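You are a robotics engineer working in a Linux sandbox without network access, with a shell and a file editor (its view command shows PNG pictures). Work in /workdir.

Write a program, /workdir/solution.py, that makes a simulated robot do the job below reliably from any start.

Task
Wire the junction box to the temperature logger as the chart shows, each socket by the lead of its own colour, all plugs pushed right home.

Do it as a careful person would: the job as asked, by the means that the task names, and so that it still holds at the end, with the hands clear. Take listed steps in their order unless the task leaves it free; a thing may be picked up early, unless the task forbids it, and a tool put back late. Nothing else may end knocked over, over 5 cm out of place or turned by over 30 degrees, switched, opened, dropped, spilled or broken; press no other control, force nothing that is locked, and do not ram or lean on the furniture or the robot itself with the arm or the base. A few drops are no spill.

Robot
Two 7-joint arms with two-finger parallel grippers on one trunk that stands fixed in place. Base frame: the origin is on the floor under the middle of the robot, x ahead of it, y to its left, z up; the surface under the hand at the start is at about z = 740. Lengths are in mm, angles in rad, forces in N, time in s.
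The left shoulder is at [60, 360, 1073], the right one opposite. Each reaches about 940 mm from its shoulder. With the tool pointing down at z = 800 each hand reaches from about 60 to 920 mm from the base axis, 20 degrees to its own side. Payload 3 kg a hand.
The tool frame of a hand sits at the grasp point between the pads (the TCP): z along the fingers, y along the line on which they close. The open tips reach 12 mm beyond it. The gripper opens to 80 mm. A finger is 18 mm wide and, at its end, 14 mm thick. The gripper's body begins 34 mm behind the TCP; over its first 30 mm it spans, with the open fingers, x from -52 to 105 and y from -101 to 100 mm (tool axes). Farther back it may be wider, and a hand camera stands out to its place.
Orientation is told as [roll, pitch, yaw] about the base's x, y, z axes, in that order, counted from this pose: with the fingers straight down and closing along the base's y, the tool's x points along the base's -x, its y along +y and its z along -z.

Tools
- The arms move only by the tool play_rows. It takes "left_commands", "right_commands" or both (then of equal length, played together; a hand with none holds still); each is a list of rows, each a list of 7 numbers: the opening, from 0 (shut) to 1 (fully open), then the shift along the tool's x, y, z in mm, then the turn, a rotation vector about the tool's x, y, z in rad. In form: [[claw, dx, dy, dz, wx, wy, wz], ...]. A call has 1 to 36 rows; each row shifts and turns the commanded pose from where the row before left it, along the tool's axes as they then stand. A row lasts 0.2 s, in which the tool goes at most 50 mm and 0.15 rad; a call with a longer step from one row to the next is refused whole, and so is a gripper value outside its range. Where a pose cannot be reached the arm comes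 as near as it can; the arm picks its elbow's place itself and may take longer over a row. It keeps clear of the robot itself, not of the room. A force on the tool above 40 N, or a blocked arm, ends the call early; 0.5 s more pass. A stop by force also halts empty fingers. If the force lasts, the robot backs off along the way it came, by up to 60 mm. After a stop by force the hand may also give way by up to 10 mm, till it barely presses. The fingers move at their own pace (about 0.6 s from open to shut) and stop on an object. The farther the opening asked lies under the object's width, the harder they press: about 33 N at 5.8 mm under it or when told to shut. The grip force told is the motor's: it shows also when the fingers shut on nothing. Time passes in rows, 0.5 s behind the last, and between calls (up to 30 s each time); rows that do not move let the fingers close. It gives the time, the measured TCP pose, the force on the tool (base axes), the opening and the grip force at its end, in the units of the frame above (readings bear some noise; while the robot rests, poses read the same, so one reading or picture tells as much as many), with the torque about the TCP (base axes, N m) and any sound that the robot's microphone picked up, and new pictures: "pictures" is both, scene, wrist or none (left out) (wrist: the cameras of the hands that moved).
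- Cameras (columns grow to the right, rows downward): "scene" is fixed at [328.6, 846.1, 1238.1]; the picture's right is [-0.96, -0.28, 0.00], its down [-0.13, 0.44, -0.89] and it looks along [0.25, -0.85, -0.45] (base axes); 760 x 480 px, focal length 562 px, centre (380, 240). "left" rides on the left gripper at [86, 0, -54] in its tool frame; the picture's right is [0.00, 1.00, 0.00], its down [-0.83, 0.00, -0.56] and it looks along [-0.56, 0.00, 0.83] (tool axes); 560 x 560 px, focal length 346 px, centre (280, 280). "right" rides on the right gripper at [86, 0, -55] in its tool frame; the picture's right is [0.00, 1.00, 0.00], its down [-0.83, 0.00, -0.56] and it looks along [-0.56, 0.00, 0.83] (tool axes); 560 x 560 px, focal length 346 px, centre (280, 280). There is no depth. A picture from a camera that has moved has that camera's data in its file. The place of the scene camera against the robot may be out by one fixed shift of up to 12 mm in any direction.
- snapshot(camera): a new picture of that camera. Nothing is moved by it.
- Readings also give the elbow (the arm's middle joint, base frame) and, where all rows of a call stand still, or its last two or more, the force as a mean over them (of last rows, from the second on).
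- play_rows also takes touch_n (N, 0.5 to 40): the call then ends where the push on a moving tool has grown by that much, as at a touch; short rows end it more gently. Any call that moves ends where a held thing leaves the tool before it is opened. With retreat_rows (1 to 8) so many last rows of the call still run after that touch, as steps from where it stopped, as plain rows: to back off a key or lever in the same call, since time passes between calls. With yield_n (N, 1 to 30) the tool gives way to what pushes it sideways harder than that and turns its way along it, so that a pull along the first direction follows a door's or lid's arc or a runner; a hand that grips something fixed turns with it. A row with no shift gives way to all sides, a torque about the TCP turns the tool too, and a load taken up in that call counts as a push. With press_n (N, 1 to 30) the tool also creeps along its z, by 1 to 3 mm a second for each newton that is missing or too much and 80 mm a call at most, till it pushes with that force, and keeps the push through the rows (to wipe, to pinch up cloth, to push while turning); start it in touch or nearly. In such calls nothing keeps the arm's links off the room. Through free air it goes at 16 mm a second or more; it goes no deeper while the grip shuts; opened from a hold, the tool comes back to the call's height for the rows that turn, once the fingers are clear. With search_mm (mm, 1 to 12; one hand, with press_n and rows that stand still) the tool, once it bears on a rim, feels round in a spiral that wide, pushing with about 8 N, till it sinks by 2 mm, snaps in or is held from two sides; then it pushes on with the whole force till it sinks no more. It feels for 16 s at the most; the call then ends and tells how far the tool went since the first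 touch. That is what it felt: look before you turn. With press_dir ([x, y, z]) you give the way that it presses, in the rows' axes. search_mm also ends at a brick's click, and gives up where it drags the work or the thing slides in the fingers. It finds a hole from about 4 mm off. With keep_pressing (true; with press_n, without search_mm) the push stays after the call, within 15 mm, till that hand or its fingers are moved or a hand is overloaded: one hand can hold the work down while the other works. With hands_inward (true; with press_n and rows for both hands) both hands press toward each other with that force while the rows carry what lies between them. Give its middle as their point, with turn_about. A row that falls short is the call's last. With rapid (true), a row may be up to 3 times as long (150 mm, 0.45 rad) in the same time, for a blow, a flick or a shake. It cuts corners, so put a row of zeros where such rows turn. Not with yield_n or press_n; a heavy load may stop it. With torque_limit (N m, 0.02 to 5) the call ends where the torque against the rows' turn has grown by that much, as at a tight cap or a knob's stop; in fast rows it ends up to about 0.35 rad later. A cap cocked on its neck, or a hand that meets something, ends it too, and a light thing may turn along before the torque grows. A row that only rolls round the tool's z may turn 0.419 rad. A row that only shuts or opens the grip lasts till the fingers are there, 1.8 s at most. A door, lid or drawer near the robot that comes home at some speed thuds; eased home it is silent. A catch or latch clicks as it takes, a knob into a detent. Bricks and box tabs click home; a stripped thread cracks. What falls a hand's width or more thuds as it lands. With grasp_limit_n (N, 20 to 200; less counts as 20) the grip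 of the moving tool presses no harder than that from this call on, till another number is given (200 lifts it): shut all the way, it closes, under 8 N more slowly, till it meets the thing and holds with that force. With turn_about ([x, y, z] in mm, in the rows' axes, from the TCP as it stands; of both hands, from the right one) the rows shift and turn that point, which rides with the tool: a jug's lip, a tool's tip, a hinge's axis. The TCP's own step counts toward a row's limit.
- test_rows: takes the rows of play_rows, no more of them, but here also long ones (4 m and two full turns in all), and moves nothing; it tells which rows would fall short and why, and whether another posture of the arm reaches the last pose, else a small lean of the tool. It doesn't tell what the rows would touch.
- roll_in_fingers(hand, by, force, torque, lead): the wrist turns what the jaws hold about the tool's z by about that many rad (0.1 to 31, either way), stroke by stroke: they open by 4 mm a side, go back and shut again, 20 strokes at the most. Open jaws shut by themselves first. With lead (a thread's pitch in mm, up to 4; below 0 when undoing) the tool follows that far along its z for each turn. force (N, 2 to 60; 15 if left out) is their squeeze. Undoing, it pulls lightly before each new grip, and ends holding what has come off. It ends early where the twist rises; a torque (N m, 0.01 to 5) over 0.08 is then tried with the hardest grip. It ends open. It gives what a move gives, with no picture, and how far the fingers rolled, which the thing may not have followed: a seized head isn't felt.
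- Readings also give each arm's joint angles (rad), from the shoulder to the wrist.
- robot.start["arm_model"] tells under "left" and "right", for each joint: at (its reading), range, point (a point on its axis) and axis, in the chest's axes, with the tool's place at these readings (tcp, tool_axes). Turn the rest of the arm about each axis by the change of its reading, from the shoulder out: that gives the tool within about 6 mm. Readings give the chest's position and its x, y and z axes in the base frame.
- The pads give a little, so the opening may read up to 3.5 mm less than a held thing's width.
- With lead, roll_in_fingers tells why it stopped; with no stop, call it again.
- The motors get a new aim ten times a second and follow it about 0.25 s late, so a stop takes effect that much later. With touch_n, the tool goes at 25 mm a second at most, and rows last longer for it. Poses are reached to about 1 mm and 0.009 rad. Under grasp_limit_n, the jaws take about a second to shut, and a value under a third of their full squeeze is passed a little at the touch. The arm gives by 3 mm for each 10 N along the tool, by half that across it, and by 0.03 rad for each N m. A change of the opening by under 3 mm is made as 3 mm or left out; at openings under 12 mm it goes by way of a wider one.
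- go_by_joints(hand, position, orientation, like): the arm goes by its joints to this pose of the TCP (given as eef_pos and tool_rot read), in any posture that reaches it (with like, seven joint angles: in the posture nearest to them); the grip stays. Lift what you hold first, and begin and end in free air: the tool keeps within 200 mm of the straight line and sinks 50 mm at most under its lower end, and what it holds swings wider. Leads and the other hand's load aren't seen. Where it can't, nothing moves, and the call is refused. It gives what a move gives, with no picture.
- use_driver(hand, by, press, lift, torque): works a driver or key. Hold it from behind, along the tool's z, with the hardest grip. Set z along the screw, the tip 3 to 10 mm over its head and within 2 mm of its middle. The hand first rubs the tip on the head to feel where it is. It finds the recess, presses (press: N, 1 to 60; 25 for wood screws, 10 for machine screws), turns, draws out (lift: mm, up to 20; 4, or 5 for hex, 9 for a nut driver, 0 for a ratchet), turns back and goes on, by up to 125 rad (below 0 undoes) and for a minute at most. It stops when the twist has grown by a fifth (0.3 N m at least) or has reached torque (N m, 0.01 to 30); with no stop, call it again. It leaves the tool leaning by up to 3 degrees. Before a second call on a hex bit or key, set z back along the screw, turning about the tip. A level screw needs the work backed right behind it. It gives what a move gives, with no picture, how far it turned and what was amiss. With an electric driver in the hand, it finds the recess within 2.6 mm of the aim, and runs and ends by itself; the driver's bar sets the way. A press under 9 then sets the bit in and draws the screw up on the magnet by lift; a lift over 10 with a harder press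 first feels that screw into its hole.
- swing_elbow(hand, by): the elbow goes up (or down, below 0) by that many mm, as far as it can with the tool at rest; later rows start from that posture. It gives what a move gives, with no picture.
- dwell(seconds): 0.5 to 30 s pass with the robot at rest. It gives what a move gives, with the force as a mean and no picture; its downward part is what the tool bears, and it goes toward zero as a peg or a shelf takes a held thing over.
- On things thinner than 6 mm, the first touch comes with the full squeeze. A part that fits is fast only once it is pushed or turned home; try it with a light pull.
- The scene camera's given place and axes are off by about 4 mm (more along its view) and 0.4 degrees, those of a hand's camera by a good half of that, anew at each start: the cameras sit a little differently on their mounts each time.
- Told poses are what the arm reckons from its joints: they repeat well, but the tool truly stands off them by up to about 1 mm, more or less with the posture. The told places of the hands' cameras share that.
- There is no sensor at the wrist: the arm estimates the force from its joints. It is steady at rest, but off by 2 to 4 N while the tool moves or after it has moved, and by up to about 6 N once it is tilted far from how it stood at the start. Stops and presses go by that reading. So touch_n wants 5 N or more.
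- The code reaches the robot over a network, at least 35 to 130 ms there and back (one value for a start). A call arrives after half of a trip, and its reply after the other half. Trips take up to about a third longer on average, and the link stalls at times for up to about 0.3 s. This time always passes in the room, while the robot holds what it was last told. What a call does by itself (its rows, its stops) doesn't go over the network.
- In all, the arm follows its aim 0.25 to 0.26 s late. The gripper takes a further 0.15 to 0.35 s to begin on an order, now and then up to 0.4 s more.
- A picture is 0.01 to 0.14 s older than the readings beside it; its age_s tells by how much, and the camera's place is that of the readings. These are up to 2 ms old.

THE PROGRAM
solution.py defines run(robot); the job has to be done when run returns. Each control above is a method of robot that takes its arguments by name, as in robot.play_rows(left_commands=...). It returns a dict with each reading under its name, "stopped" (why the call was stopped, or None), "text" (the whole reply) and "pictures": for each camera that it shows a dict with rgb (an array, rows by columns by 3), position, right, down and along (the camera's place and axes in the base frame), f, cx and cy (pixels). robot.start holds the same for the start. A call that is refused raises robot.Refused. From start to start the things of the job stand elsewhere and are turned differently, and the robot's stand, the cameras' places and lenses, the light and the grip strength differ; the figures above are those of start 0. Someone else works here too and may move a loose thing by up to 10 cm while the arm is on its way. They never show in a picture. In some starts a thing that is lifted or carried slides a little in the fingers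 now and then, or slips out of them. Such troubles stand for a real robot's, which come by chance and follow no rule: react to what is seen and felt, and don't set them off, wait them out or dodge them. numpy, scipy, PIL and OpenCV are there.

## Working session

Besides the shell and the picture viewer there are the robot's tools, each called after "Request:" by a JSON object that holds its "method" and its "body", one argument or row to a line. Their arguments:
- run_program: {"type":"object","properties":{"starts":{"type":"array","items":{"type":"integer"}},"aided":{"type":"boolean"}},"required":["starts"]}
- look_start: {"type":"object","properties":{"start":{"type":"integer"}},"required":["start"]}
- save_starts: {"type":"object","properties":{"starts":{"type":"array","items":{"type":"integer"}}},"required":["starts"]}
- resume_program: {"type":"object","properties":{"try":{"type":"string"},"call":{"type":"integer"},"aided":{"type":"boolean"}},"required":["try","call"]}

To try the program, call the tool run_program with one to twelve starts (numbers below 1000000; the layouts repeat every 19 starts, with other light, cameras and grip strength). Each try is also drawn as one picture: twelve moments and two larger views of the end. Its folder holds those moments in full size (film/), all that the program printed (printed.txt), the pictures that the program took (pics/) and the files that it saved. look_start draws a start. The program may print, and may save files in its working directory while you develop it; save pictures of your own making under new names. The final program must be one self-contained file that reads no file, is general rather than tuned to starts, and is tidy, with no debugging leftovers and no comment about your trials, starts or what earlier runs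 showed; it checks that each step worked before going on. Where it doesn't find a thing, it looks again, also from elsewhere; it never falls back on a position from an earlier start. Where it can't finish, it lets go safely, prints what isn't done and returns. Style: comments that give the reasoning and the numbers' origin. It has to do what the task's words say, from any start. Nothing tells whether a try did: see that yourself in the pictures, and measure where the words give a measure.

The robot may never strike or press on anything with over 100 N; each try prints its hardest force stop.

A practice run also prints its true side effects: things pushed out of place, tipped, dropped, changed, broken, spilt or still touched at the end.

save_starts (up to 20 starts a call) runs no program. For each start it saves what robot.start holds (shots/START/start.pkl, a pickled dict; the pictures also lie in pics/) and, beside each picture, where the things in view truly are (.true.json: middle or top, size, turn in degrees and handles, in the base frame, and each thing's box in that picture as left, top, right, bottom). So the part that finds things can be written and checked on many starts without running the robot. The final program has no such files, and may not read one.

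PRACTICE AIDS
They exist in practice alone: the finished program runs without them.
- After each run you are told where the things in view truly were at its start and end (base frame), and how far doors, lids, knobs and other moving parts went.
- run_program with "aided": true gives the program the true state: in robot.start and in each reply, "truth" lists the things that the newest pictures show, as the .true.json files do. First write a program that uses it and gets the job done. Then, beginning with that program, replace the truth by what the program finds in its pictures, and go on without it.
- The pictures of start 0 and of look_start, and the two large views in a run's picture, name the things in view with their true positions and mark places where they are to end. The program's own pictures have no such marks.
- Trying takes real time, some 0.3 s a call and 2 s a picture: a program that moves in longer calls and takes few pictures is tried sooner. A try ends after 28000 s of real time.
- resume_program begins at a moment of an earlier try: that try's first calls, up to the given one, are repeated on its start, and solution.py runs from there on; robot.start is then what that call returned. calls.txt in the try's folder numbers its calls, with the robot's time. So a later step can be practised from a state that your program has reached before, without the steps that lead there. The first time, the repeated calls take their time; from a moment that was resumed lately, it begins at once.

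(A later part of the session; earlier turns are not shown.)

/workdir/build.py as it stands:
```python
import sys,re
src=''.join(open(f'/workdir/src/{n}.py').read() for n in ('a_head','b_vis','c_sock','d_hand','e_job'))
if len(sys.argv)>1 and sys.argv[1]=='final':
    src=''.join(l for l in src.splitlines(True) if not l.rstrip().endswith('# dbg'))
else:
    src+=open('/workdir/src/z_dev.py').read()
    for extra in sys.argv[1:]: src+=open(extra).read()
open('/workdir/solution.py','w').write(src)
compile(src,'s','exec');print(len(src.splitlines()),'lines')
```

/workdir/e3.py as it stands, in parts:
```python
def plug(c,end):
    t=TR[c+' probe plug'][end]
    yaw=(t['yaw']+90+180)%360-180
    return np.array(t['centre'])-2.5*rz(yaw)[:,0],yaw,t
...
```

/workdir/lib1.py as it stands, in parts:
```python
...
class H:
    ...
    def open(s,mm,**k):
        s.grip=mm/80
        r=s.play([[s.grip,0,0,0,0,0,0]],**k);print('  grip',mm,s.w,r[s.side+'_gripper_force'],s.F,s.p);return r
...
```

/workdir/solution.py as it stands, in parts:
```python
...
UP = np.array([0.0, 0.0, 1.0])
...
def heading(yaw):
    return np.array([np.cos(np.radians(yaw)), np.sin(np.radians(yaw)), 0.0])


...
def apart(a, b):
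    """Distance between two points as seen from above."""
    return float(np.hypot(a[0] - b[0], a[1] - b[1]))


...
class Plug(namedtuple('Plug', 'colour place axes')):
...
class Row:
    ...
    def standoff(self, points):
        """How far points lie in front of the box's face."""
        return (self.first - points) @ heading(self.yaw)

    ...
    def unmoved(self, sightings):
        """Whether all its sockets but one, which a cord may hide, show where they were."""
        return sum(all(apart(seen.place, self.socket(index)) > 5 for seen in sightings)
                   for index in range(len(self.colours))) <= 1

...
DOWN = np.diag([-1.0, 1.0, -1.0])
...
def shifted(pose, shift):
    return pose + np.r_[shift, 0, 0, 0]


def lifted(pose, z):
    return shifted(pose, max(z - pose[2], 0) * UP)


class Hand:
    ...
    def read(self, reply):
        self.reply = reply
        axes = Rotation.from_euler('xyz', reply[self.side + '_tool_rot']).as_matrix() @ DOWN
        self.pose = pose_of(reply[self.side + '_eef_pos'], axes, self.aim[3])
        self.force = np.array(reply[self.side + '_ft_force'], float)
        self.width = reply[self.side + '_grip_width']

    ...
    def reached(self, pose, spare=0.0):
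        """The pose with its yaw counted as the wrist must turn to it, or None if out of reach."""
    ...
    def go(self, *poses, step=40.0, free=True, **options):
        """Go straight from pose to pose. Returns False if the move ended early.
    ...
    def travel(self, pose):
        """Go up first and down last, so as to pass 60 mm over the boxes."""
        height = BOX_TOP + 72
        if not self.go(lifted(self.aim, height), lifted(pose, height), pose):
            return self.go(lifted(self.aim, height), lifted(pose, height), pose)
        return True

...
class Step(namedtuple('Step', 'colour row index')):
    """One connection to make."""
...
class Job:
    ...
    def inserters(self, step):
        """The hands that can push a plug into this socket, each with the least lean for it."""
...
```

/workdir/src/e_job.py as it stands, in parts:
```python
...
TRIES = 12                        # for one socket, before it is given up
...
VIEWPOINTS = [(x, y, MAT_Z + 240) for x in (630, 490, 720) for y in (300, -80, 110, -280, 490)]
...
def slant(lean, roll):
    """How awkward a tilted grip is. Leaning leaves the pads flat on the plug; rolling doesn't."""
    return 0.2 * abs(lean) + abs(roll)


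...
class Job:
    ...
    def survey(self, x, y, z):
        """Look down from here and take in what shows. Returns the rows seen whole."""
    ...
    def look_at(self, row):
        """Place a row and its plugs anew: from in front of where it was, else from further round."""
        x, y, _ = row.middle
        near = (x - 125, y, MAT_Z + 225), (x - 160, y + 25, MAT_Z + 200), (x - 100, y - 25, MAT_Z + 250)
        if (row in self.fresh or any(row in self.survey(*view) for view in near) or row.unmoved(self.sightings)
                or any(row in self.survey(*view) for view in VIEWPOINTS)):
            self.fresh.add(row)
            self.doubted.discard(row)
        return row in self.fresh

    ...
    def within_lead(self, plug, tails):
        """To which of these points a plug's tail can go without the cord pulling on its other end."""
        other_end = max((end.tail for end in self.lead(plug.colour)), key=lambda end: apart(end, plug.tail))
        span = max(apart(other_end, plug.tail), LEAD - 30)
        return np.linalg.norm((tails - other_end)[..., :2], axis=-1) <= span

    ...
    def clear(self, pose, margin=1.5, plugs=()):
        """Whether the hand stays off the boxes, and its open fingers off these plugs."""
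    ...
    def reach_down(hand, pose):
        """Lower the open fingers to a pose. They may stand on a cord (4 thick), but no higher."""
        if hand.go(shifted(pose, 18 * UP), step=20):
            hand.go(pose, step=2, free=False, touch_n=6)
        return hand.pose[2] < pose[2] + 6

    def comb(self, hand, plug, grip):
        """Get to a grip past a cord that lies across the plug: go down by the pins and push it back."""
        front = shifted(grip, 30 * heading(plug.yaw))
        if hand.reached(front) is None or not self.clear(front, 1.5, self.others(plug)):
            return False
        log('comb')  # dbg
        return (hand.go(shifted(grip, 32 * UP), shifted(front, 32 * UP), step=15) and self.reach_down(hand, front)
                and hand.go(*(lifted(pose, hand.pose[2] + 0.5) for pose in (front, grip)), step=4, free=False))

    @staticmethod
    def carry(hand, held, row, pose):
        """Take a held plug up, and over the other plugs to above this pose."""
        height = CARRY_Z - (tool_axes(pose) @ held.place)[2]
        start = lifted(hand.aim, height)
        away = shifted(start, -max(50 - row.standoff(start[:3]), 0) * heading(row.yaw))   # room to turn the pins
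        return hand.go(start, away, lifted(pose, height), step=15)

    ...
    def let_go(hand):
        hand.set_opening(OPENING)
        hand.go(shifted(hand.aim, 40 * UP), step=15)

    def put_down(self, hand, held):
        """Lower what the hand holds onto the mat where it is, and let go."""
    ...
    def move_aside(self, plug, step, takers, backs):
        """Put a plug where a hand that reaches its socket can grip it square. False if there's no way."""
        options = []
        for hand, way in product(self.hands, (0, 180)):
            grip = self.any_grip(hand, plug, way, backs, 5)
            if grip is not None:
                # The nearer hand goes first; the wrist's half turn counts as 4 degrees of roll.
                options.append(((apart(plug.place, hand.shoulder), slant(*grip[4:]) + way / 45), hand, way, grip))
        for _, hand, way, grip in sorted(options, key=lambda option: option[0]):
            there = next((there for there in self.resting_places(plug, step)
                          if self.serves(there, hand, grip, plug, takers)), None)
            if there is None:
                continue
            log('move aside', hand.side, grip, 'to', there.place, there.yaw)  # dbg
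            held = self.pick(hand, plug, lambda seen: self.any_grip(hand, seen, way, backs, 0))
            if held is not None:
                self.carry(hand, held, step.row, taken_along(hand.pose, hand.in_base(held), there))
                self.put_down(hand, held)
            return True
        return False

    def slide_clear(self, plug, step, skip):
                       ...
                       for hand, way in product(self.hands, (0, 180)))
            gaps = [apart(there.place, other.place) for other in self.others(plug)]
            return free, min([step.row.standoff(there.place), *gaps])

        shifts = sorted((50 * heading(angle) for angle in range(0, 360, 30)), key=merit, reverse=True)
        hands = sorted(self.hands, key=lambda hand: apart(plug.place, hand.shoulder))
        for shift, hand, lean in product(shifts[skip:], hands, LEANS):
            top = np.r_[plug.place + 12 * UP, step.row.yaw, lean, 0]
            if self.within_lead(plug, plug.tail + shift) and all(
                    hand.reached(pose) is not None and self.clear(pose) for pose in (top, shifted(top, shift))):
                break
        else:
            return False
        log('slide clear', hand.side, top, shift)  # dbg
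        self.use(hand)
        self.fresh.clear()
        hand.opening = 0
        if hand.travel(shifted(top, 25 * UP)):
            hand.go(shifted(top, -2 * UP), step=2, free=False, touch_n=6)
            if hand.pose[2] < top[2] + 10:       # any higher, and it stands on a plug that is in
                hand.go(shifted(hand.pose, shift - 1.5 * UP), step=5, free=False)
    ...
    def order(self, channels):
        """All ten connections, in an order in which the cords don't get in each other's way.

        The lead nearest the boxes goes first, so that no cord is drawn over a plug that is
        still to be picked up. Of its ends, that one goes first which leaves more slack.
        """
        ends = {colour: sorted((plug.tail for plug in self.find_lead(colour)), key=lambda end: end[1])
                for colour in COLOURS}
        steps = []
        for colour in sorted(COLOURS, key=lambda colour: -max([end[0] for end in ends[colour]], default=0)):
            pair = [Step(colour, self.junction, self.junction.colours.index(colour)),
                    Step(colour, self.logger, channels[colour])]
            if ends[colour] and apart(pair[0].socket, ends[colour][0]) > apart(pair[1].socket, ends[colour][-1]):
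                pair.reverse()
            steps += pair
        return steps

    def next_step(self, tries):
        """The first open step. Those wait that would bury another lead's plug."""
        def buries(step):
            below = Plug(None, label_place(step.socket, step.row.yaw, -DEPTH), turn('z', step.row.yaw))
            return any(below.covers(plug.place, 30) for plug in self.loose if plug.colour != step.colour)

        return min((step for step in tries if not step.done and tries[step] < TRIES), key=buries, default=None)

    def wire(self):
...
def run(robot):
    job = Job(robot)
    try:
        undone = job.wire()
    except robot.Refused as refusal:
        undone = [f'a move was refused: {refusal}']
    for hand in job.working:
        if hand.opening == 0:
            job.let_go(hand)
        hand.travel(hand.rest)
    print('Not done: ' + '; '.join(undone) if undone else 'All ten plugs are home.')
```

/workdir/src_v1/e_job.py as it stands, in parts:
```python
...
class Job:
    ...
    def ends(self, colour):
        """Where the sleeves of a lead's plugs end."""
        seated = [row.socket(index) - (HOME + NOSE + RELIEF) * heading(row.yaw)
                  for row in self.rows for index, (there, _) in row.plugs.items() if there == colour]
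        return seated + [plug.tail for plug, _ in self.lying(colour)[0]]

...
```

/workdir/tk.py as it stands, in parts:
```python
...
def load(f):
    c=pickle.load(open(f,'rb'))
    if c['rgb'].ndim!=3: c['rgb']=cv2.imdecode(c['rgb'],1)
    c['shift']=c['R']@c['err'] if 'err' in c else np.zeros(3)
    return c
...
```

```bash
cd /workdir; python3 - <<'E'
import json,glob,pickle,numpy as np
for s in range(19):
    seen={}
    for f in glob.glob(f'shots/{s}/**/*.true.json',recursive=True):
        for it in json.load(open(f))['things']:
            seen.setdefault(it['name'],set()).add((tuple(it['centre']),it.get('yaw')))
    g=sorted(seen.get('green probe plug',[]),key=lambda a:-a[0][1])
    print(s,g[0], [ (n[:8],*v) for n,v in seen.items() if 'junction' in n or 'logger' in n])
E
```

```text
0 ((578.0, 337.0, 756.0), 0.0) [('junction', ((741.0, 265.0, 779.0), -90.0))]
1 ((683.0, 326.0, 756.0), 0.0) []
2 ((576.0, 314.0, 756.0), 1.0) [('temperat', ((745.0, -138.0, 779.0), -89.0))]
3 ((577.0, 338.0, 756.0), 0.0) [('temperat', ((743.0, -115.0, 779.0), -90.0))]
4 ((638.0, 396.0, 756.0), 0.0) [('temperat', ((802.0, -58.0, 779.0), -90.0))]
5 ((579.0, 337.0, 756.0), 1.0) [('temperat', ((748.0, -114.0, 779.0), -89.0))]
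6 ((688.0, 346.0, 756.0), 0.0) [('junction', ((852.0, 275.0, 779.0), -90.0))]
7 ((638.0, 346.0, 756.0), 0.0) [('junction', ((802.0, 275.0, 779.0), -90.0))]
8 ((688.0, 446.0, 756.0), 0.0) []
9 ((588.0, 346.0, 756.0), 0.0) [('junction', ((752.0, 275.0, 779.0), -90.0))]
10 ((638.0, 346.0, 756.0), 0.0) [('junction', ((802.0, 275.0, 779.0), -90.0))]
11 ((688.0, 446.0, 756.0), 0.0) [('temperat', ((852.0, -7.0, 779.0), -90.0))]
12 ((588.0, 346.0, 756.0), 0.0) [('junction', ((752.0, 275.0, 779.0), -90.0))]
13 ((588.0, 346.0, 756.0), 0.0) [('junction', ((752.0, 275.0, 779.0), -90.0))]
14 ((588.0, 346.0, 756.0), 0.0) [('temperat', ((752.0, -107.0, 779.0), -90.0))]
15 ((588.0, 346.0, 756.0), 0.0) [('temperat', ((752.0, -107.0, 779.0), -90.0))]
16 ((588.0, 346.0, 756.0), 0.0) [('junction', ((752.0, 275.0, 779.0), -90.0))]
17 ((588.0, 346.0, 756.0), 0.0) [('temperat', ((752.0, -107.0, 779.0), -90.0))]
18 ((588.0, 346.0, 756.0), 0.0) [('temperat', ((752.0, -107.0, 779.0), -90.0))]
```

```bash
cd /workdir; python3 - <<'E'
import pickle,numpy as np,types
import solution as S
st=pickle.load(open('shots/9/start.pkl','rb'))
job=S.Job(types.SimpleNamespace(start=st))
job.junction.colours=['green','pink','orange','purple','black']
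for dx in (-100,-50,0,50,100,115):
    row=[]
    for dy in (-100,-50,0,50,100):
        job.junction.first=np.array([707+dx,385+dy,775.]);job.logger.first=np.array([707+dx,30+dy,775.])
        worst=0
        for r in job.rows:
            for i in range(len(r.colours)):
                t=job.inserters(S.Step('x',r,i))
                worst=max(worst,t[0][1] if t else 99)
        row.append(worst)
    print(dx,row)
E
```

```text
-100 [0, 0, 0, 0, 0]
-50 [0, 0, 0, 0, 0]
0 [0, 0, 0, 0, 0]
50 [0, 0, 0, 0, 0]
100 [6, 14, 12, 12, 14]
115 [12, 14, 14, 14, 14]
```

```bash
cd /workdir; cp -r src src_v3; python3 - <<'E'
import re
p='src/e_job.py'; s=open(p).read()
def rep(a,b):
    global s
    assert s.count(a)==1,(s.count(a),a)
    s=s.replace(a,b)
rep("""        if (row in self.fresh or any(row in self.survey(*view) for view in near) or row.unmoved(self.sightings)
                or any(row in self.survey(*view) for view in VIEWPOINTS)):
""","""        if (row in self.fresh
                or any(row in self.survey(*view) for view in near)
                or row.unmoved(self.sightings)
                or any(row in self.survey(*view) for view in VIEWPOINTS)):
""")
rep("""        return (hand.go(shifted(grip, 32 * UP), shifted(front, 32 * UP), step=15) and self.reach_down(hand, front)
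                and hand.go(*(lifted(pose, hand.pose[2] + 0.5) for pose in (front, grip)), step=4, free=False))
""","""        if not (hand.go(shifted(grip, 32 * UP), shifted(front, 32 * UP), step=15)
                and self.reach_down(hand, front)):
            return False
        return hand.go(*(lifted(pose, hand.pose[2] + 0.5) for pose in (front, grip)), step=4, free=False)
""")
rep("""        away = shifted(start, -max(50 - row.standoff(start[:3]), 0) * heading(row.yaw))   # room to turn the pins
""","""        # 50 from the box there is room to swing the pins round.
        away = shifted(start, -max(50 - row.standoff(start[:3]), 0) * heading(row.yaw))
""")
rep("""                options.append(((apart(plug.place, hand.shoulder), slant(*grip[4:]) + way / 45), hand, way, grip))
""","""                rank = apart(plug.place, hand.shoulder), slant(*grip[4:]) + way / 45
                options.append((rank, hand, way, grip))
""")
rep("""            if self.within_lead(plug, plug.tail + shift) and all(
                    hand.reached(pose) is not None and self.clear(pose) for pose in (top, shifted(top, shift))):
                break
""","""            if self.within_lead(plug, plug.tail + shift) and all(
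                    hand.reached(pose) is not None and self.clear(pose)
                    for pose in (top, shifted(top, shift))):
                break
""")
rep("""            if ends[colour] and apart(pair[0].socket, ends[colour][0]) > apart(pair[1].socket, ends[colour][-1]):
                pair.reverse()
""","""            tails = ends[colour]
            if tails and apart(pair[0].socket, tails[0]) > apart(pair[1].socket, tails[-1]):
                pair.reverse()
""")
rep("""        return min((step for step in tries if not step.done and tries[step] < TRIES), key=buries, default=None)
""","""        open_steps = [step for step in tries if not step.done and tries[step] < TRIES]
        return min(open_steps, key=buries, default=None)
""")
rep("""        if hand.opening == 0:
            job.let_go(hand)
        hand.travel(hand.rest)
""","""        if hand.opening == 0:       # cut short with a plug in hand, its label about at the TCP
            hand.aim = hand.pose
            job.put_down(hand, Plug(None, np.zeros(3), DOWN))
        hand.travel(hand.rest)
""")
open(p,'w').write(s)
E
python3 build.py final; awk 'length>110{print FNR": "length}' solution.py
python3 - <<'E'
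import ast,re,collections
src=open('/workdir/solution.py').read(); t=ast.parse(src)
names=collections.Counter()
for n in ast.walk(t):
    if isinstance(n,ast.Name) and isinstance(n.ctx,ast.Load): names[n.id]+=1
    if isinstance(n,ast.Attribute) and isinstance(n.ctx,ast.Load): names[n.attr]+=1
for n in ast.walk(t):
    if isinstance(n,(ast.FunctionDef,ast.ClassDef)) and not names[n.name]: print('unused def',n.name)
    if isinstance(n,ast.Attribute) and isinstance(n.ctx,ast.Store) and not names[n.attr]: print('unused attr',n.attr)
    if isinstance(n,(ast.Import,ast.ImportFrom)):
        for a in n.names:
            if not names[a.asname or a.name]: print('unused import',a.name)
for f in [t]+[n for n in ast.walk(t) if isinstance(n,ast.FunctionDef)]:
    st={n.id for n in ast.walk(f) if isinstance(n,ast.Name) and isinstance(n.ctx,ast.Store)}
    if f is not t: st|={a.arg for a in f.args.args}
    ld={n.id for n in ast.walk(f) if isinstance(n,ast.Name) and isinstance(n.ctx,ast.Load)}
    u=st-ld-{'_','self'}
    if u: print(getattr(f,'name','module'),u)
L=src.split('\n')
for i,l in enumerate(L):
    if re.match(r'(def|class) ',l):
        j=i-1
        while L[j].startswith('#'): j-=1
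        k=0
        while L[j-k]=='': k+=1
        if k!=2 and not L[j-k].startswith('# ---'): print('blank',i+1,k)
    if l!=l.rstrip(): print('trail',i+1)
print(re.search(r'\n\n\n\n',src))
E
```

```text
1279 lines
unused def run
unused def __init__
unused def __init__
unused def __init__
unused def __init__
unused attr force
None
```

```bash
cd /workdir; sed -i "s/^\(        self.force = np.array(reply\[self.side + '_ft_force'\], float)\)$/\1  # dbg/" src/d_hand.py; python3 build.py final; grep -n "force" solution.py | head; cp solution.py final_v1.py; md5sum solution.py
```

```text
1278 lines
7:Lengths are in mm, forces in N and angles in degrees, all in the base frame.
1149:        3 N/mm, so the aim's lead over the plug sets the force: some 6 N slide the pins in,
347ead905b2b15cd070eba1655d8dfb9  solution.py
```

Request:
{"method": "run_program", "body": {
  "starts": [35,36,37,38,39,40,42,43,44,45,46,49],
  "aided": false
}}

```text
start 35: the program ran to its end; ended at 470 s after 278 calls; force stops 0; side effects: none; picture: runs/022_start35/film.png
truly, at the start (base frame, mm): green probe lead middle [588.0, 43.0, 753.0]; green probe plug middle [588.0, 346.0, 756.0], turned 0.0 degrees; green probe plug middle [588.0, -260.0, 756.0], turned -180.0 degrees; pink probe lead middle [663.0, 43.0, 753.0]; pink probe plug middle [664.0, 346.0, 756.0], turned 0.0 degrees; pink probe plug middle [664.0, -260.0, 756.0], turned 180.0 degrees; orange probe lead middle [511.0, 43.0, 753.0]; orange probe plug middle [512.0, 346.0, 756.0], turned 0.0 degrees; orange probe plug middle [512.0, -260.0, 756.0], turned -180.0 degrees; purple probe lead middle [550.0, 107.0, 753.0]; purple probe plug middle [550.0, 410.0, 756.0], turned 0.0 degrees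; purple probe plug middle [550.0, -196.0, 756.0], turned -180.0 degrees; black probe lead middle [626.0, 107.0, 753.0]; black probe plug middle [626.0, 410.0, 756.0], turned 0.0 degrees; black probe plug middle [626.0, -196.0, 756.0], turned -180.0 degrees; temperature logger middle [752.0, -108.0, 779.0], turned -90.0 degrees
truly, at the end (base frame, mm): green probe lead middle [583.0, 156.0, 761.0]; green probe plug middle [693.0, 385.0, 776.0], turned -90.0 degrees; green probe plug middle [693.0, -25.0, 776.0], turned -90.0 degrees; pink probe lead middle [585.0, 155.0, 760.0]; pink probe plug middle [693.0, 330.0, 776.0], turned -90.0 degrees; pink probe plug middle [693.0, 30.0, 776.0], turned -90.0 degrees; orange probe lead middle [571.0, 68.0, 761.0]; orange probe plug middle [693.0, 275.0, 776.0], turned -90.0 degrees; orange probe plug middle [693.0, -135.0, 776.0], turned -90.0 degrees; purple probe lead middle [579.0, 95.0, 759.0]; purple probe plug middle [693.0, 220.0, 776.0], turned -90.0 degrees; purple probe plug middle [693.0, -80.0, 776.0], turned -90.0 degrees; black probe lead middle [609.0, -21.0, 758.0]; black probe plug middle [693.0, 165.0, 776.0], turned -90.0 degrees; black probe plug middle [693.0, -245.0, 776.0], turned -90.0 degrees; junction box middle [753.0, 275.0, 779.0], turned -90.0 degrees
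All ten plugs are home.

start 36: the program ran to its end; ended at 459 s after 278 calls; force stops 0; side effects: none; picture: runs/022_start36/film.png
truly, at the start (base frame, mm): green probe lead middle [588.0, 43.0, 753.0]; green probe plug middle [588.0, 346.0, 756.0], turned 0.0 degrees; green probe plug middle [588.0, -260.0, 756.0], turned -180.0 degrees; pink probe lead middle [663.0, 43.0, 753.0]; pink probe plug middle [664.0, 346.0, 756.0], turned 0.0 degrees; pink probe plug middle [664.0, -260.0, 756.0], turned -180.0 degrees; orange probe lead middle [511.0, 43.0, 753.0]; orange probe plug middle [512.0, 346.0, 756.0], turned 0.0 degrees; orange probe plug middle [512.0, -260.0, 756.0], turned -180.0 degrees; purple probe lead middle [550.0, 107.0, 753.0]; purple probe plug middle [550.0, 410.0, 756.0], turned 0.0 degrees; purple probe plug middle [550.0, -196.0, 756.0], turned -180.0 degrees; black probe lead middle [626.0, 107.0, 753.0]; black probe plug middle [626.0, 410.0, 756.0], turned 0.0 degrees; black probe plug middle [626.0, -196.0, 756.0], turned -180.0 degrees; temperature logger middle [752.0, -107.0, 779.0], turned -90.0 degrees
truly, at the end (base frame, mm): green probe lead middle [581.0, 170.0, 759.0]; green probe plug middle [693.0, 385.0, 776.0], turned -90.0 degrees; green probe plug middle [693.0, -25.0, 776.0], turned -90.0 degrees; pink probe lead middle [585.0, 141.0, 760.0]; pink probe plug middle [693.0, 330.0, 776.0], turned -90.0 degrees; pink probe plug middle [693.0, 30.0, 776.0], turned -90.0 degrees; orange probe lead middle [570.0, 67.0, 761.0]; orange probe plug middle [693.0, 275.0, 776.0], turned -90.0 degrees; orange probe plug middle [693.0, -135.0, 776.0], turned -90.0 degrees; purple probe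 lead middle [583.0, 103.0, 759.0]; purple probe plug middle [693.0, 220.0, 776.0], turned -90.0 degrees; purple probe plug middle [693.0, -80.0, 776.0], turned -89.0 degrees; black probe lead middle [608.0, -20.0, 759.0]; black probe plug middle [693.0, 165.0, 776.0], turned -90.0 degrees; black probe plug middle [693.0, -245.0, 776.0], turned -90.0 degrees; junction box middle [753.0, 275.0, 779.0], turned -90.0 degrees
All ten plugs are home.

start 37: the program ran to its end; ended at 485 s after 288 calls; force stops 0; side effects: none; picture: runs/022_start37/film.png
truly, at the start (base frame, mm): green probe lead middle [588.0, 43.0, 753.0]; green probe plug middle [588.0, 346.0, 756.0], turned 0.0 degrees; green probe plug middle [588.0, -260.0, 756.0], turned -180.0 degrees; pink probe lead middle [663.0, 43.0, 753.0]; pink probe plug middle [664.0, 346.0, 756.0], turned 0.0 degrees; pink probe plug middle [664.0, -260.0, 756.0], turned -180.0 degrees; orange probe lead middle [511.0, 43.0, 753.0]; orange probe plug middle [512.0, 346.0, 756.0], turned 0.0 degrees; orange probe plug middle [512.0, -260.0, 756.0], turned -180.0 degrees; purple probe lead middle [550.0, 107.0, 753.0]; purple probe plug middle [550.0, 410.0, 756.0], turned 0.0 degrees; purple probe plug middle [550.0, -196.0, 756.0], turned -180.0 degrees; black probe lead middle [626.0, 107.0, 753.0]; black probe plug middle [626.0, 410.0, 756.0], turned 0.0 degrees; black probe plug middle [626.0, -196.0, 756.0], turned -180.0 degrees; junction box middle [752.0, 275.0, 779.0], turned -90.0 degrees
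truly, at the end (base frame, mm): green probe lead middle [585.0, 155.0, 761.0]; green probe plug middle [693.0, 385.0, 776.0], turned -90.0 degrees; green probe plug middle [693.0, -25.0, 776.0], turned -90.0 degrees; pink probe lead middle [590.0, 150.0, 760.0]; pink probe plug middle [693.0, 330.0, 776.0], turned -91.0 degrees; pink probe plug middle [693.0, 30.0, 776.0], turned -90.0 degrees; orange probe lead middle [571.0, 69.0, 761.0]; orange probe plug middle [693.0, 275.0, 776.0], turned -90.0 degrees; orange probe plug middle [693.0, -135.0, 776.0], turned -90.0 degrees; purple probe lead middle [577.0, 97.0, 759.0]; purple probe plug middle [693.0, 220.0, 776.0], turned -90.0 degrees; purple probe plug middle [693.0, -80.0, 776.0], turned -90.0 degrees; black probe lead middle [615.0, -21.0, 758.0]; black probe plug middle [693.0, 165.0, 776.0], turned -90.0 degrees; black probe plug middle [693.0, -245.0, 776.0], turned -90.0 degrees; junction box middle [753.0, 275.0, 779.0], turned -90.0 degrees
All ten plugs are home.

start 38: the program ran to its end; ended at 467 s after 278 calls; force stops 0; side effects: none; picture: runs/022_start38/film.png
truly, at the start (base frame, mm): green probe lead middle [576.0, 34.0, 753.0]; green probe plug middle [578.0, 337.0, 756.0], turned 0.0 degrees; green probe plug middle [575.0, -269.0, 756.0], turned 180.0 degrees; pink probe lead middle [651.0, 34.0, 753.0]; pink probe plug middle [654.0, 337.0, 756.0], turned 0.0 degrees; pink probe plug middle [651.0, -269.0, 756.0], turned 180.0 degrees; orange probe lead middle [500.0, 34.0, 753.0]; orange probe plug middle [502.0, 337.0, 756.0], turned 0.0 degrees; orange probe plug middle [499.0, -269.0, 756.0], turned 180.0 degrees; purple probe lead middle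 [538.0, 98.0, 753.0]; purple probe plug middle [540.0, 401.0, 756.0], turned 0.0 degrees; purple probe plug middle [537.0, -205.0, 756.0], turned 180.0 degrees; black probe lead middle [614.0, 98.0, 753.0]; black probe plug middle [616.0, 401.0, 756.0], turned 0.0 degrees; black probe plug middle [613.0, -205.0, 756.0], turned 180.0 degrees; junction box middle [741.0, 265.0, 779.0], turned -90.0 degrees
truly, at the end (base frame, mm): green probe lead middle [568.0, 162.0, 759.0]; green probe plug middle [683.0, 375.0, 776.0], turned -90.0 degrees; green probe plug middle [681.0, -34.0, 776.0], turned -90.0 degrees; pink probe lead middle [575.0, 129.0, 760.0]; pink probe plug middle [683.0, 320.0, 776.0], turned -90.0 degrees; pink probe plug middle [681.0, 20.0, 776.0], turned -90.0 degrees; orange probe lead middle [558.0, 56.0, 761.0]; orange probe plug middle [682.0, 265.0, 776.0], turned -90.0 degrees; orange probe plug middle [680.0, -145.0, 776.0], turned -90.0 degrees; purple probe lead middle [571.0, 95.0, 759.0]; purple probe plug middle [682.0, 210.0, 776.0], turned -91.0 degrees; purple probe plug middle [680.0, -89.0, 776.0], turned -90.0 degrees; black probe lead middle [601.0, -30.0, 759.0]; black probe plug middle [682.0, 155.0, 776.0], turned -90.0 degrees; black probe plug middle [680.0, -254.0, 776.0], turned -90.0 degrees; junction box middle [742.0, 265.0, 779.0], turned -90.0 degrees
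All ten plugs are home.

start 39: the program ran to its end; ended at 478 s after 281 calls; force stops 0; side effects: none; picture: runs/022_start39/film.png
truly, at the start (base frame, mm): green probe lead middle [682.0, 24.0, 753.0]; green probe plug middle [683.0, 326.0, 756.0], turned 0.0 degrees; green probe plug middle [681.0, -279.0, 756.0], turned 180.0 degrees; pink probe lead middle [757.0, 23.0, 753.0]; pink probe plug middle [759.0, 326.0, 756.0], turned 0.0 degrees; pink probe plug middle [757.0, -280.0, 756.0], turned 180.0 degrees; orange probe lead middle [605.0, 24.0, 753.0]; orange probe plug middle [607.0, 327.0, 756.0], turned 0.0 degrees; orange probe plug middle [605.0, -279.0, 756.0], turned 180.0 degrees; purple probe lead middle [644.0, 88.0, 753.0]; purple probe plug middle [645.0, 391.0, 756.0], turned 0.0 degrees; purple probe plug middle [643.0, -215.0, 756.0], turned 180.0 degrees; black probe lead middle [720.0, 87.0, 753.0]; black probe plug middle [721.0, 390.0, 756.0], turned 0.0 degrees; black probe plug middle [719.0, -216.0, 756.0], turned 180.0 degrees; temperature logger middle [845.0, -128.0, 779.0], turned -90.0 degrees
truly, at the end (base frame, mm): green probe lead middle [681.0, 143.0, 759.0]; green probe plug middle [788.0, 365.0, 776.0], turned -90.0 degrees; green probe plug middle [787.0, -45.0, 776.0], turned -90.0 degrees; pink probe lead middle [682.0, 118.0, 761.0]; pink probe plug middle [788.0, 310.0, 776.0], turned -90.0 degrees; pink probe plug middle [787.0, 10.0, 776.0], turned -90.0 degrees; orange probe lead middle [664.0, 48.0, 761.0]; orange probe plug middle [788.0, 255.0, 776.0], turned -90.0 degrees; orange probe plug middle [786.0, -155.0, 776.0], turned -90.0 degrees; purple probe lead middle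 [660.0, 81.0, 758.0]; purple probe plug middle [787.0, 200.0, 776.0], turned -90.0 degrees; purple probe plug middle [786.0, -100.0, 776.0], turned -90.0 degrees; black probe lead middle [710.0, -41.0, 759.0]; black probe plug middle [787.0, 145.0, 776.0], turned -91.0 degrees; black probe plug middle [786.0, -265.0, 776.0], turned -90.0 degrees
All ten plugs are home.

start 40: the program ran to its end; ended at 467 s after 278 calls; force stops 0; side effects: none; picture: runs/022_start40/film.png
truly, at the start (base frame, mm): green probe lead middle [579.0, 11.0, 753.0]; green probe plug middle [576.0, 314.0, 756.0], turned 1.0 degrees; green probe plug middle [583.0, -292.0, 756.0], turned -179.0 degrees; pink probe lead middle [654.0, 12.0, 753.0]; pink probe plug middle [652.0, 315.0, 756.0], turned 1.0 degrees; pink probe plug middle [659.0, -291.0, 756.0], turned -179.0 degrees; orange probe lead middle [503.0, 10.0, 753.0]; orange probe plug middle [500.0, 313.0, 756.0], turned 1.0 degrees; orange probe plug middle [507.0, -293.0, 756.0], turned -179.0 degrees; purple probe lead middle [541.0, 74.0, 753.0]; purple probe plug middle [537.0, 377.0, 756.0], turned 1.0 degrees; purple probe plug middle [544.0, -229.0, 756.0], turned -179.0 degrees; black probe lead middle [616.0, 75.0, 753.0]; black probe plug middle [613.0, 378.0, 756.0], turned 1.0 degrees; black probe plug middle [620.0, -228.0, 756.0], turned -179.0 degrees; temperature logger middle [745.0, -138.0, 779.0], turned -89.0 degrees
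truly, at the end (base frame, mm): green probe lead middle [574.0, 132.0, 761.0]; green probe plug middle [680.0, 354.0, 776.0], turned -89.0 degrees; green probe plug middle [685.0, -56.0, 776.0], turned -89.0 degrees; pink probe lead middle [575.0, 122.0, 761.0]; pink probe plug middle [681.0, 299.0, 776.0], turned -89.0 degrees; pink probe plug middle [684.0, -1.0, 776.0], turned -89.0 degrees; orange probe lead middle [562.0, 36.0, 761.0]; orange probe plug middle [682.0, 244.0, 776.0], turned -89.0 degrees; orange probe plug middle [686.0, -166.0, 776.0], turned -89.0 degrees; purple probe lead middle [557.0, 68.0, 759.0]; purple probe plug middle [682.0, 189.0, 776.0], turned -89.0 degrees; purple probe plug middle [685.0, -111.0, 776.0], turned -89.0 degrees; black probe lead middle [606.0, -54.0, 758.0]; black probe plug middle [683.0, 134.0, 776.0], turned -89.0 degrees; black probe plug middle [687.0, -276.0, 776.0], turned -89.0 degrees; junction box middle [742.0, 245.0, 779.0], turned -89.0 degrees
All ten plugs are home.

start 42: the program ran to its end; ended at 481 s after 288 calls; force stops 0; side effects: none; picture: runs/022_start42/film.png
truly, at the start (base frame, mm): green probe lead middle [638.0, 93.0, 753.0]; green probe plug middle [638.0, 396.0, 756.0], turned 0.0 degrees; green probe plug middle [638.0, -210.0, 756.0], turned -180.0 degrees; pink probe lead middle [713.0, 93.0, 753.0]; pink probe plug middle [714.0, 396.0, 756.0], turned 0.0 degrees; pink probe plug middle [714.0, -210.0, 756.0], turned -180.0 degrees; orange probe lead middle [561.0, 93.0, 753.0]; orange probe plug middle [562.0, 396.0, 756.0], turned 0.0 degrees; orange probe plug middle [562.0, -210.0, 756.0], turned -180.0 degrees; purple probe lead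 middle [600.0, 157.0, 753.0]; purple probe plug middle [600.0, 460.0, 756.0], turned 0.0 degrees; purple probe plug middle [600.0, -146.0, 756.0], turned -180.0 degrees; black probe lead middle [676.0, 157.0, 753.0]; black probe plug middle [676.0, 460.0, 756.0], turned 0.0 degrees; black probe plug middle [676.0, -146.0, 756.0], turned -180.0 degrees; temperature logger middle [802.0, -57.0, 779.0], turned -90.0 degrees
truly, at the end (base frame, mm): green probe lead middle [634.0, 211.0, 759.0]; green probe plug middle [743.0, 435.0, 776.0], turned -90.0 degrees; green probe plug middle [743.0, 25.0, 776.0], turned -90.0 degrees; pink probe lead middle [642.0, 197.0, 761.0]; pink probe plug middle [743.0, 380.0, 776.0], turned -90.0 degrees; pink probe plug middle [742.0, 80.0, 776.0], turned -90.0 degrees; orange probe lead middle [621.0, 117.0, 759.0]; orange probe plug middle [743.0, 325.0, 776.0], turned -90.0 degrees; orange probe plug middle [743.0, -85.0, 776.0], turned -90.0 degrees; purple probe lead middle [598.0, 126.0, 760.0]; purple probe plug middle [743.0, 270.0, 776.0], turned -90.0 degrees; purple probe plug middle [743.0, -30.0, 776.0], turned -90.0 degrees; black probe lead middle [678.0, 33.0, 759.0]; black probe plug middle [743.0, 215.0, 776.0], turned -90.0 degrees; black probe plug middle [743.0, -195.0, 776.0], turned -90.0 degrees; junction box middle [803.0, 325.0, 779.0], turned -90.0 degrees
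All ten plugs are home.

start 43: the program ran to its end; ended at 457 s after 278 calls; force stops 0; side effects: none; picture: runs/022_start43/film.png
truly, at the start (base frame, mm): green probe lead middle [582.0, 34.0, 753.0]; green probe plug middle [579.0, 337.0, 756.0], turned 1.0 degrees; green probe plug middle [585.0, -269.0, 756.0], turned -179.0 degrees; pink probe lead middle [658.0, 35.0, 753.0]; pink probe plug middle [655.0, 338.0, 756.0], turned 1.0 degrees; pink probe plug middle [661.0, -268.0, 756.0], turned -179.0 degrees; orange probe lead middle [506.0, 33.0, 753.0]; orange probe plug middle [503.0, 336.0, 756.0], turned 1.0 degrees; orange probe plug middle [509.0, -269.0, 756.0], turned -179.0 degrees; purple probe lead middle [544.0, 98.0, 753.0]; purple probe plug middle [541.0, 401.0, 756.0], turned 1.0 degrees; purple probe plug middle [547.0, -205.0, 756.0], turned -179.0 degrees; black probe lead middle [620.0, 99.0, 753.0]; black probe plug middle [617.0, 402.0, 756.0], turned 1.0 degrees; black probe plug middle [623.0, -204.0, 756.0], turned -179.0 degrees; temperature logger middle [748.0, -115.0, 779.0], turned -89.0 degrees
truly, at the end (base frame, mm): green probe lead middle [579.0, 154.0, 759.0]; green probe plug middle [684.0, 377.0, 776.0], turned -89.0 degrees; green probe plug middle [688.0, -32.0, 776.0], turned -89.0 degrees; pink probe lead middle [580.0, 137.0, 761.0]; pink probe plug middle [684.0, 322.0, 776.0], turned -90.0 degrees; pink probe plug middle [687.0, 22.0, 776.0], turned -89.0 degrees; orange probe lead middle [565.0, 59.0, 761.0]; orange probe plug middle [685.0, 267.0, 776.0], turned -89.0 degrees; orange probe plug middle [689.0, -142.0, 776.0], turned -89.0 degrees; purple probe lead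 middle [561.0, 91.0, 758.0]; purple probe plug middle [686.0, 212.0, 776.0], turned -89.0 degrees; purple probe plug middle [689.0, -88.0, 776.0], turned -89.0 degrees; black probe lead middle [613.0, -30.0, 759.0]; black probe plug middle [686.0, 157.0, 776.0], turned -89.0 degrees; black probe plug middle [690.0, -252.0, 776.0], turned -90.0 degrees; junction box middle [745.0, 268.0, 779.0], turned -89.0 degrees
All ten plugs are home.

start 44: the program ran to its end; ended at 472 s after 281 calls; force stops 0; side effects: none; picture: runs/022_start44/film.png
truly, at the start (base frame, mm): green probe lead middle [688.0, 43.0, 753.0]; green probe plug middle [688.0, 346.0, 756.0], turned 0.0 degrees; green probe plug middle [688.0, -260.0, 756.0], turned -180.0 degrees; pink probe lead middle [763.0, 43.0, 753.0]; pink probe plug middle [764.0, 346.0, 756.0], turned 0.0 degrees; pink probe plug middle [764.0, -260.0, 756.0], turned -180.0 degrees; orange probe lead middle [611.0, 43.0, 753.0]; orange probe plug middle [612.0, 346.0, 756.0], turned 0.0 degrees; orange probe plug middle [612.0, -260.0, 756.0], turned -180.0 degrees; purple probe lead middle [650.0, 107.0, 753.0]; purple probe plug middle [650.0, 410.0, 756.0], turned 0.0 degrees; purple probe plug middle [650.0, -196.0, 756.0], turned -180.0 degrees; black probe lead middle [726.0, 107.0, 753.0]; black probe plug middle [726.0, 410.0, 756.0], turned 0.0 degrees; black probe plug middle [726.0, -196.0, 756.0], turned -180.0 degrees; junction box middle [852.0, 275.0, 779.0], turned -90.0 degrees
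truly, at the end (base frame, mm): green probe lead middle [691.0, 158.0, 760.0]; green probe plug middle [793.0, 385.0, 776.0], turned -90.0 degrees; green probe plug middle [793.0, -25.0, 776.0], turned -90.0 degrees; pink probe lead middle [684.0, 147.0, 760.0]; pink probe plug middle [793.0, 330.0, 776.0], turned -90.0 degrees; pink probe plug middle [793.0, 30.0, 776.0], turned -90.0 degrees; orange probe lead middle [671.0, 69.0, 761.0]; orange probe plug middle [793.0, 275.0, 776.0], turned -90.0 degrees; orange probe plug middle [793.0, -135.0, 776.0], turned -90.0 degrees; purple probe lead middle [667.0, 101.0, 759.0]; purple probe plug middle [793.0, 220.0, 776.0], turned -90.0 degrees; purple probe plug middle [793.0, -80.0, 776.0], turned -90.0 degrees; black probe lead middle [707.0, -20.0, 758.0]; black probe plug middle [793.0, 165.0, 776.0], turned -90.0 degrees; black probe plug middle [793.0, -245.0, 776.0], turned -90.0 degrees
All ten plugs are home.

start 45: the program ran to its end; ended at 480 s after 281 calls; force stops 0; side effects: none; picture: runs/022_start45/film.png
truly, at the start (base frame, mm): green probe lead middle [638.0, 43.0, 753.0]; green probe plug middle [638.0, 346.0, 756.0], turned 0.0 degrees; green probe plug middle [638.0, -260.0, 756.0], turned -180.0 degrees; pink probe lead middle [713.0, 43.0, 753.0]; pink probe plug middle [714.0, 346.0, 756.0], turned 0.0 degrees; pink probe plug middle [714.0, -260.0, 756.0], turned 180.0 degrees; orange probe lead middle [561.0, 43.0, 753.0]; orange probe plug middle [562.0, 346.0, 756.0], turned 0.0 degrees; orange probe plug middle [562.0, -260.0, 756.0], turned -180.0 degrees; purple probe lead middle [600.0, 107.0, 753.0]; purple probe plug middle [600.0, 410.0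, 756.0], turned 0.0 degrees; purple probe plug middle [600.0, -196.0, 756.0], turned -180.0 degrees; black probe lead middle [676.0, 107.0, 753.0]; black probe plug middle [676.0, 410.0, 756.0], turned 0.0 degrees; black probe plug middle [676.0, -196.0, 756.0], turned -180.0 degrees; temperature logger middle [802.0, -108.0, 779.0], turned -90.0 degrees
truly, at the end (base frame, mm): green probe lead middle [633.0, 156.0, 761.0]; green probe plug middle [743.0, 385.0, 776.0], turned -90.0 degrees; green probe plug middle [743.0, -25.0, 776.0], turned -90.0 degrees; pink probe lead middle [634.0, 153.0, 760.0]; pink probe plug middle [743.0, 330.0, 776.0], turned -90.0 degrees; pink probe plug middle [743.0, 30.0, 776.0], turned -90.0 degrees; orange probe lead middle [621.0, 68.0, 761.0]; orange probe plug middle [743.0, 275.0, 776.0], turned -90.0 degrees; orange probe plug middle [743.0, -135.0, 776.0], turned -90.0 degrees; purple probe lead middle [627.0, 106.0, 759.0]; purple probe plug middle [743.0, 220.0, 776.0], turned -90.0 degrees; purple probe plug middle [743.0, -80.0, 776.0], turned -90.0 degrees; black probe lead middle [659.0, -21.0, 758.0]; black probe plug middle [743.0, 165.0, 776.0], turned -90.0 degrees; black probe plug middle [743.0, -245.0, 776.0], turned -90.0 degrees; junction box middle [803.0, 275.0, 779.0], turned -90.0 degrees
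All ten plugs are home.

start 46: the program ran to its end; ended at 494 s after 290 calls; force stops 0; side effects: none; picture: runs/022_start46/film.png
truly, at the start (base frame, mm): green probe lead middle [688.0, 143.0, 753.0]; green probe plug middle [688.0, 446.0, 756.0], turned 0.0 degrees; green probe plug middle [688.0, -160.0, 756.0], turned -180.0 degrees; pink probe lead middle [763.0, 143.0, 753.0]; pink probe plug middle [764.0, 446.0, 756.0], turned 0.0 degrees; pink probe plug middle [764.0, -160.0, 756.0], turned 180.0 degrees; orange probe lead middle [611.0, 143.0, 753.0]; orange probe plug middle [612.0, 446.0, 756.0], turned 0.0 degrees; orange probe plug middle [612.0, -160.0, 756.0], turned -180.0 degrees; purple probe lead middle [650.0, 207.0, 753.0]; purple probe plug middle [650.0, 510.0, 756.0], turned 0.0 degrees; purple probe plug middle [650.0, -96.0, 756.0], turned -180.0 degrees; black probe lead middle [726.0, 207.0, 753.0]; black probe plug middle [726.0, 510.0, 756.0], turned 0.0 degrees; black probe plug middle [726.0, -96.0, 756.0], turned -180.0 degrees; temperature logger middle [852.0, -8.0, 779.0], turned -90.0 degrees
truly, at the end (base frame, mm): green probe lead middle [686.0, 254.0, 760.0]; green probe plug middle [793.0, 485.0, 776.0], turned -90.0 degrees; green probe plug middle [794.0, 75.0, 776.0], turned -90.0 degrees; pink probe lead middle [686.0, 252.0, 759.0]; pink probe plug middle [793.0, 430.0, 776.0], turned -90.0 degrees; pink probe plug middle [794.0, 130.0, 776.0], turned -90.0 degrees; orange probe lead middle [672.0, 165.0, 760.0]; orange probe plug middle [794.0, 375.0, 776.0], turned -90.0 degrees; orange probe plug middle [795.0, -35.0, 776.0], turned -90.0 degrees; purple probe lead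 middle [649.0, 179.0, 760.0]; purple probe plug middle [794.0, 320.0, 776.0], turned -90.0 degrees; purple probe plug middle [794.0, 20.0, 776.0], turned -90.0 degrees; black probe lead middle [706.0, 79.0, 759.0]; black probe plug middle [794.0, 265.0, 776.0], turned -90.0 degrees; black probe plug middle [795.0, -145.0, 776.0], turned -90.0 degrees; junction box middle [854.0, 375.0, 779.0], turned -90.0 degrees
All ten plugs are home.

start 49: the program ran to its end; ended at 504 s after 301 calls; force stops 0; side effects: none; picture: runs/022_start49/film.png
truly, at the start (base frame, mm): green probe lead middle [688.0, 143.0, 753.0]; green probe plug middle [688.0, 446.0, 756.0], turned 0.0 degrees; green probe plug middle [688.0, -160.0, 756.0], turned -180.0 degrees; pink probe lead middle [763.0, 143.0, 753.0]; pink probe plug middle [764.0, 446.0, 756.0], turned 0.0 degrees; pink probe plug middle [764.0, -160.0, 756.0], turned -180.0 degrees; orange probe lead middle [611.0, 143.0, 753.0]; orange probe plug middle [612.0, 446.0, 756.0], turned 0.0 degrees; orange probe plug middle [612.0, -160.0, 756.0], turned -180.0 degrees; purple probe lead middle [650.0, 207.0, 753.0]; purple probe plug middle [650.0, 510.0, 756.0], turned 0.0 degrees; purple probe plug middle [650.0, -96.0, 756.0], turned -180.0 degrees; black probe lead middle [726.0, 207.0, 753.0]; black probe plug middle [726.0, 510.0, 756.0], turned 0.0 degrees; black probe plug middle [726.0, -96.0, 756.0], turned -180.0 degrees; probe lead kit board middle [747.0, 175.0, 753.0], turned -90.0 degrees
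truly, at the end (base frame, mm): green probe lead middle [683.0, 257.0, 761.0]; green probe plug middle [793.0, 485.0, 776.0], turned -90.0 degrees; green probe plug middle [793.0, 75.0, 776.0], turned -90.0 degrees; pink probe lead middle [683.0, 260.0, 759.0]; pink probe plug middle [793.0, 430.0, 776.0], turned -90.0 degrees; pink probe plug middle [793.0, 130.0, 776.0], turned -90.0 degrees; orange probe lead middle [671.0, 169.0, 761.0]; orange probe plug middle [793.0, 375.0, 776.0], turned -90.0 degrees; orange probe plug middle [793.0, -34.0, 776.0], turned -90.0 degrees; purple probe lead middle [672.0, 209.0, 759.0]; purple probe plug middle [793.0, 320.0, 776.0], turned -90.0 degrees; purple probe plug middle [793.0, 20.0, 776.0], turned -90.0 degrees; black probe lead middle [704.0, 82.0, 759.0]; black probe plug middle [793.0, 265.0, 776.0], turned -90.0 degrees; black probe plug middle [793.0, -144.0, 776.0], turned -90.0 degrees; junction box middle [853.0, 375.0, 779.0], turned -90.0 degrees
All ten plugs are home.
```

View /workdir/runs/022_start49/film.png

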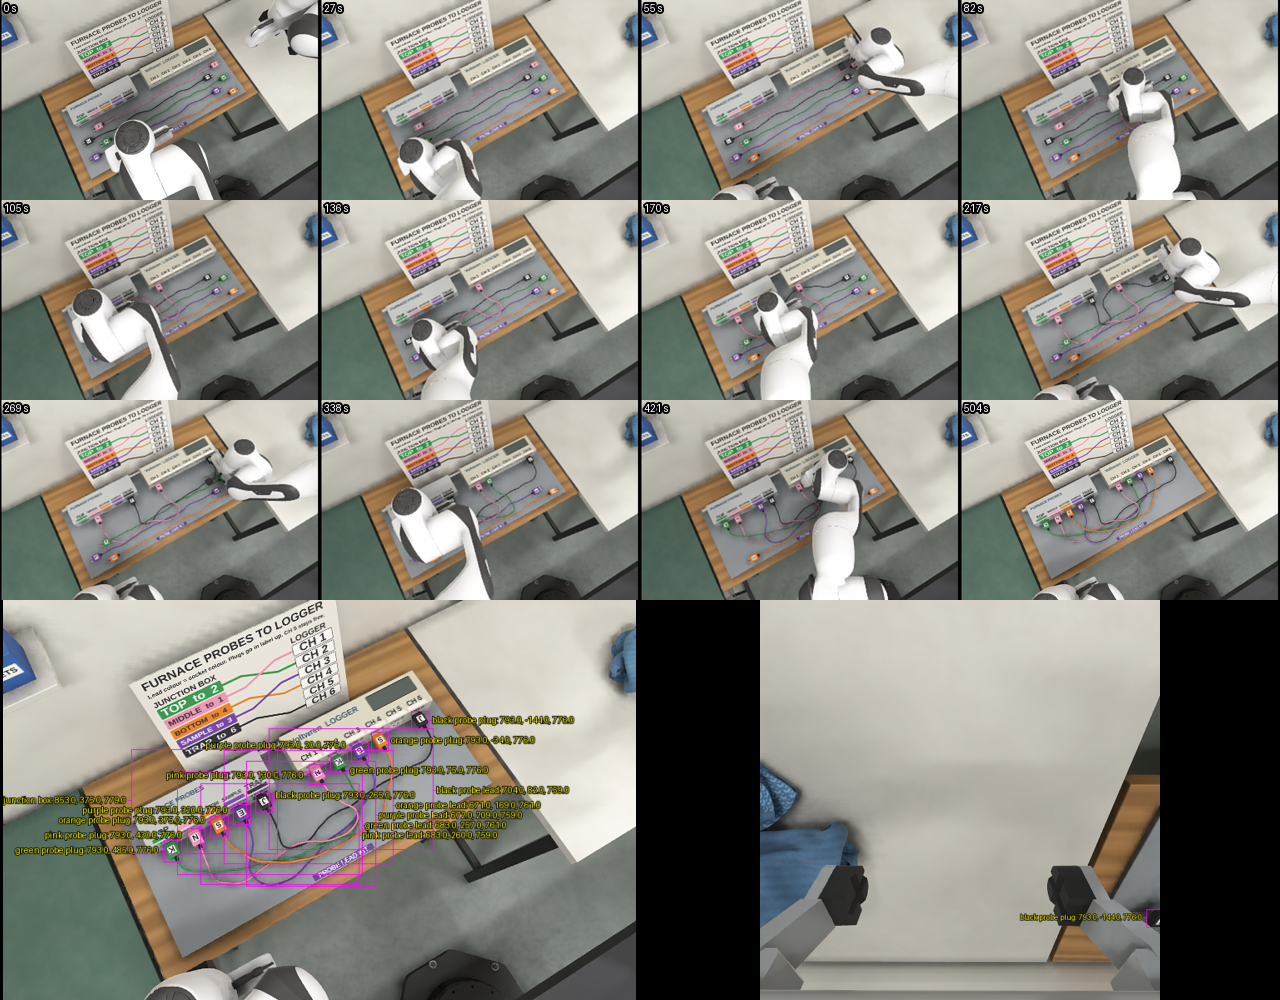

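```bash
cd /workdir; ls runs/022_start49 runs/022_start49/film; ls runs/022_start49/pics | tail -6; for d in runs/022*; do echo $d $(cat $d/printed.txt) $(grep -ci "snap" $d/calls.txt); done; head -12 runs/022_start49/calls.txt | cut -c1-200
```

```text
runs/022_start49:
calls.txt
film
film.png
pics
printed.txt
solution.py

runs/022_start49/film:
00_0s.png
01_27s.png
02_55s.png
03_82s.png
04_105s.png
05_136s.png
06_170s.png
07_217s.png
08_269s.png
09_338s.png
10_421s.png
11_504s.png
331_left.json
331_left.png
340_left.json
340_left.png
343_left.json
343_left.png
runs/022_start35 All ten plugs are home. 63
runs/022_start36 All ten plugs are home. 63
runs/022_start37 All ten plugs are home. 65
runs/022_start38 All ten plugs are home. 63
runs/022_start39 All ten plugs are home. 63
runs/022_start40 All ten plugs are home. 63
runs/022_start42 All ten plugs are home. 65
runs/022_start43 All ten plugs are home. 63
runs/022_start44 All ten plugs are home. 63
runs/022_start45 All ten plugs are home. 63
runs/022_start46 All ten plugs are home. 65
runs/022_start49 All ten plugs are home. 67
1 2.8 s play_rows
2 4.4 s play_rows
3 4.5 s snapshot
4 9.1 s play_rows
5 9.2 s snapshot
6 14.5 s play_rows
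7 17.5 s play_rows
8 17.5 s snapshot
9 21.4 s play_rows
10 21.5 s snapshot
11 25.1 s play_rows
12 27.1 s play_rows
```

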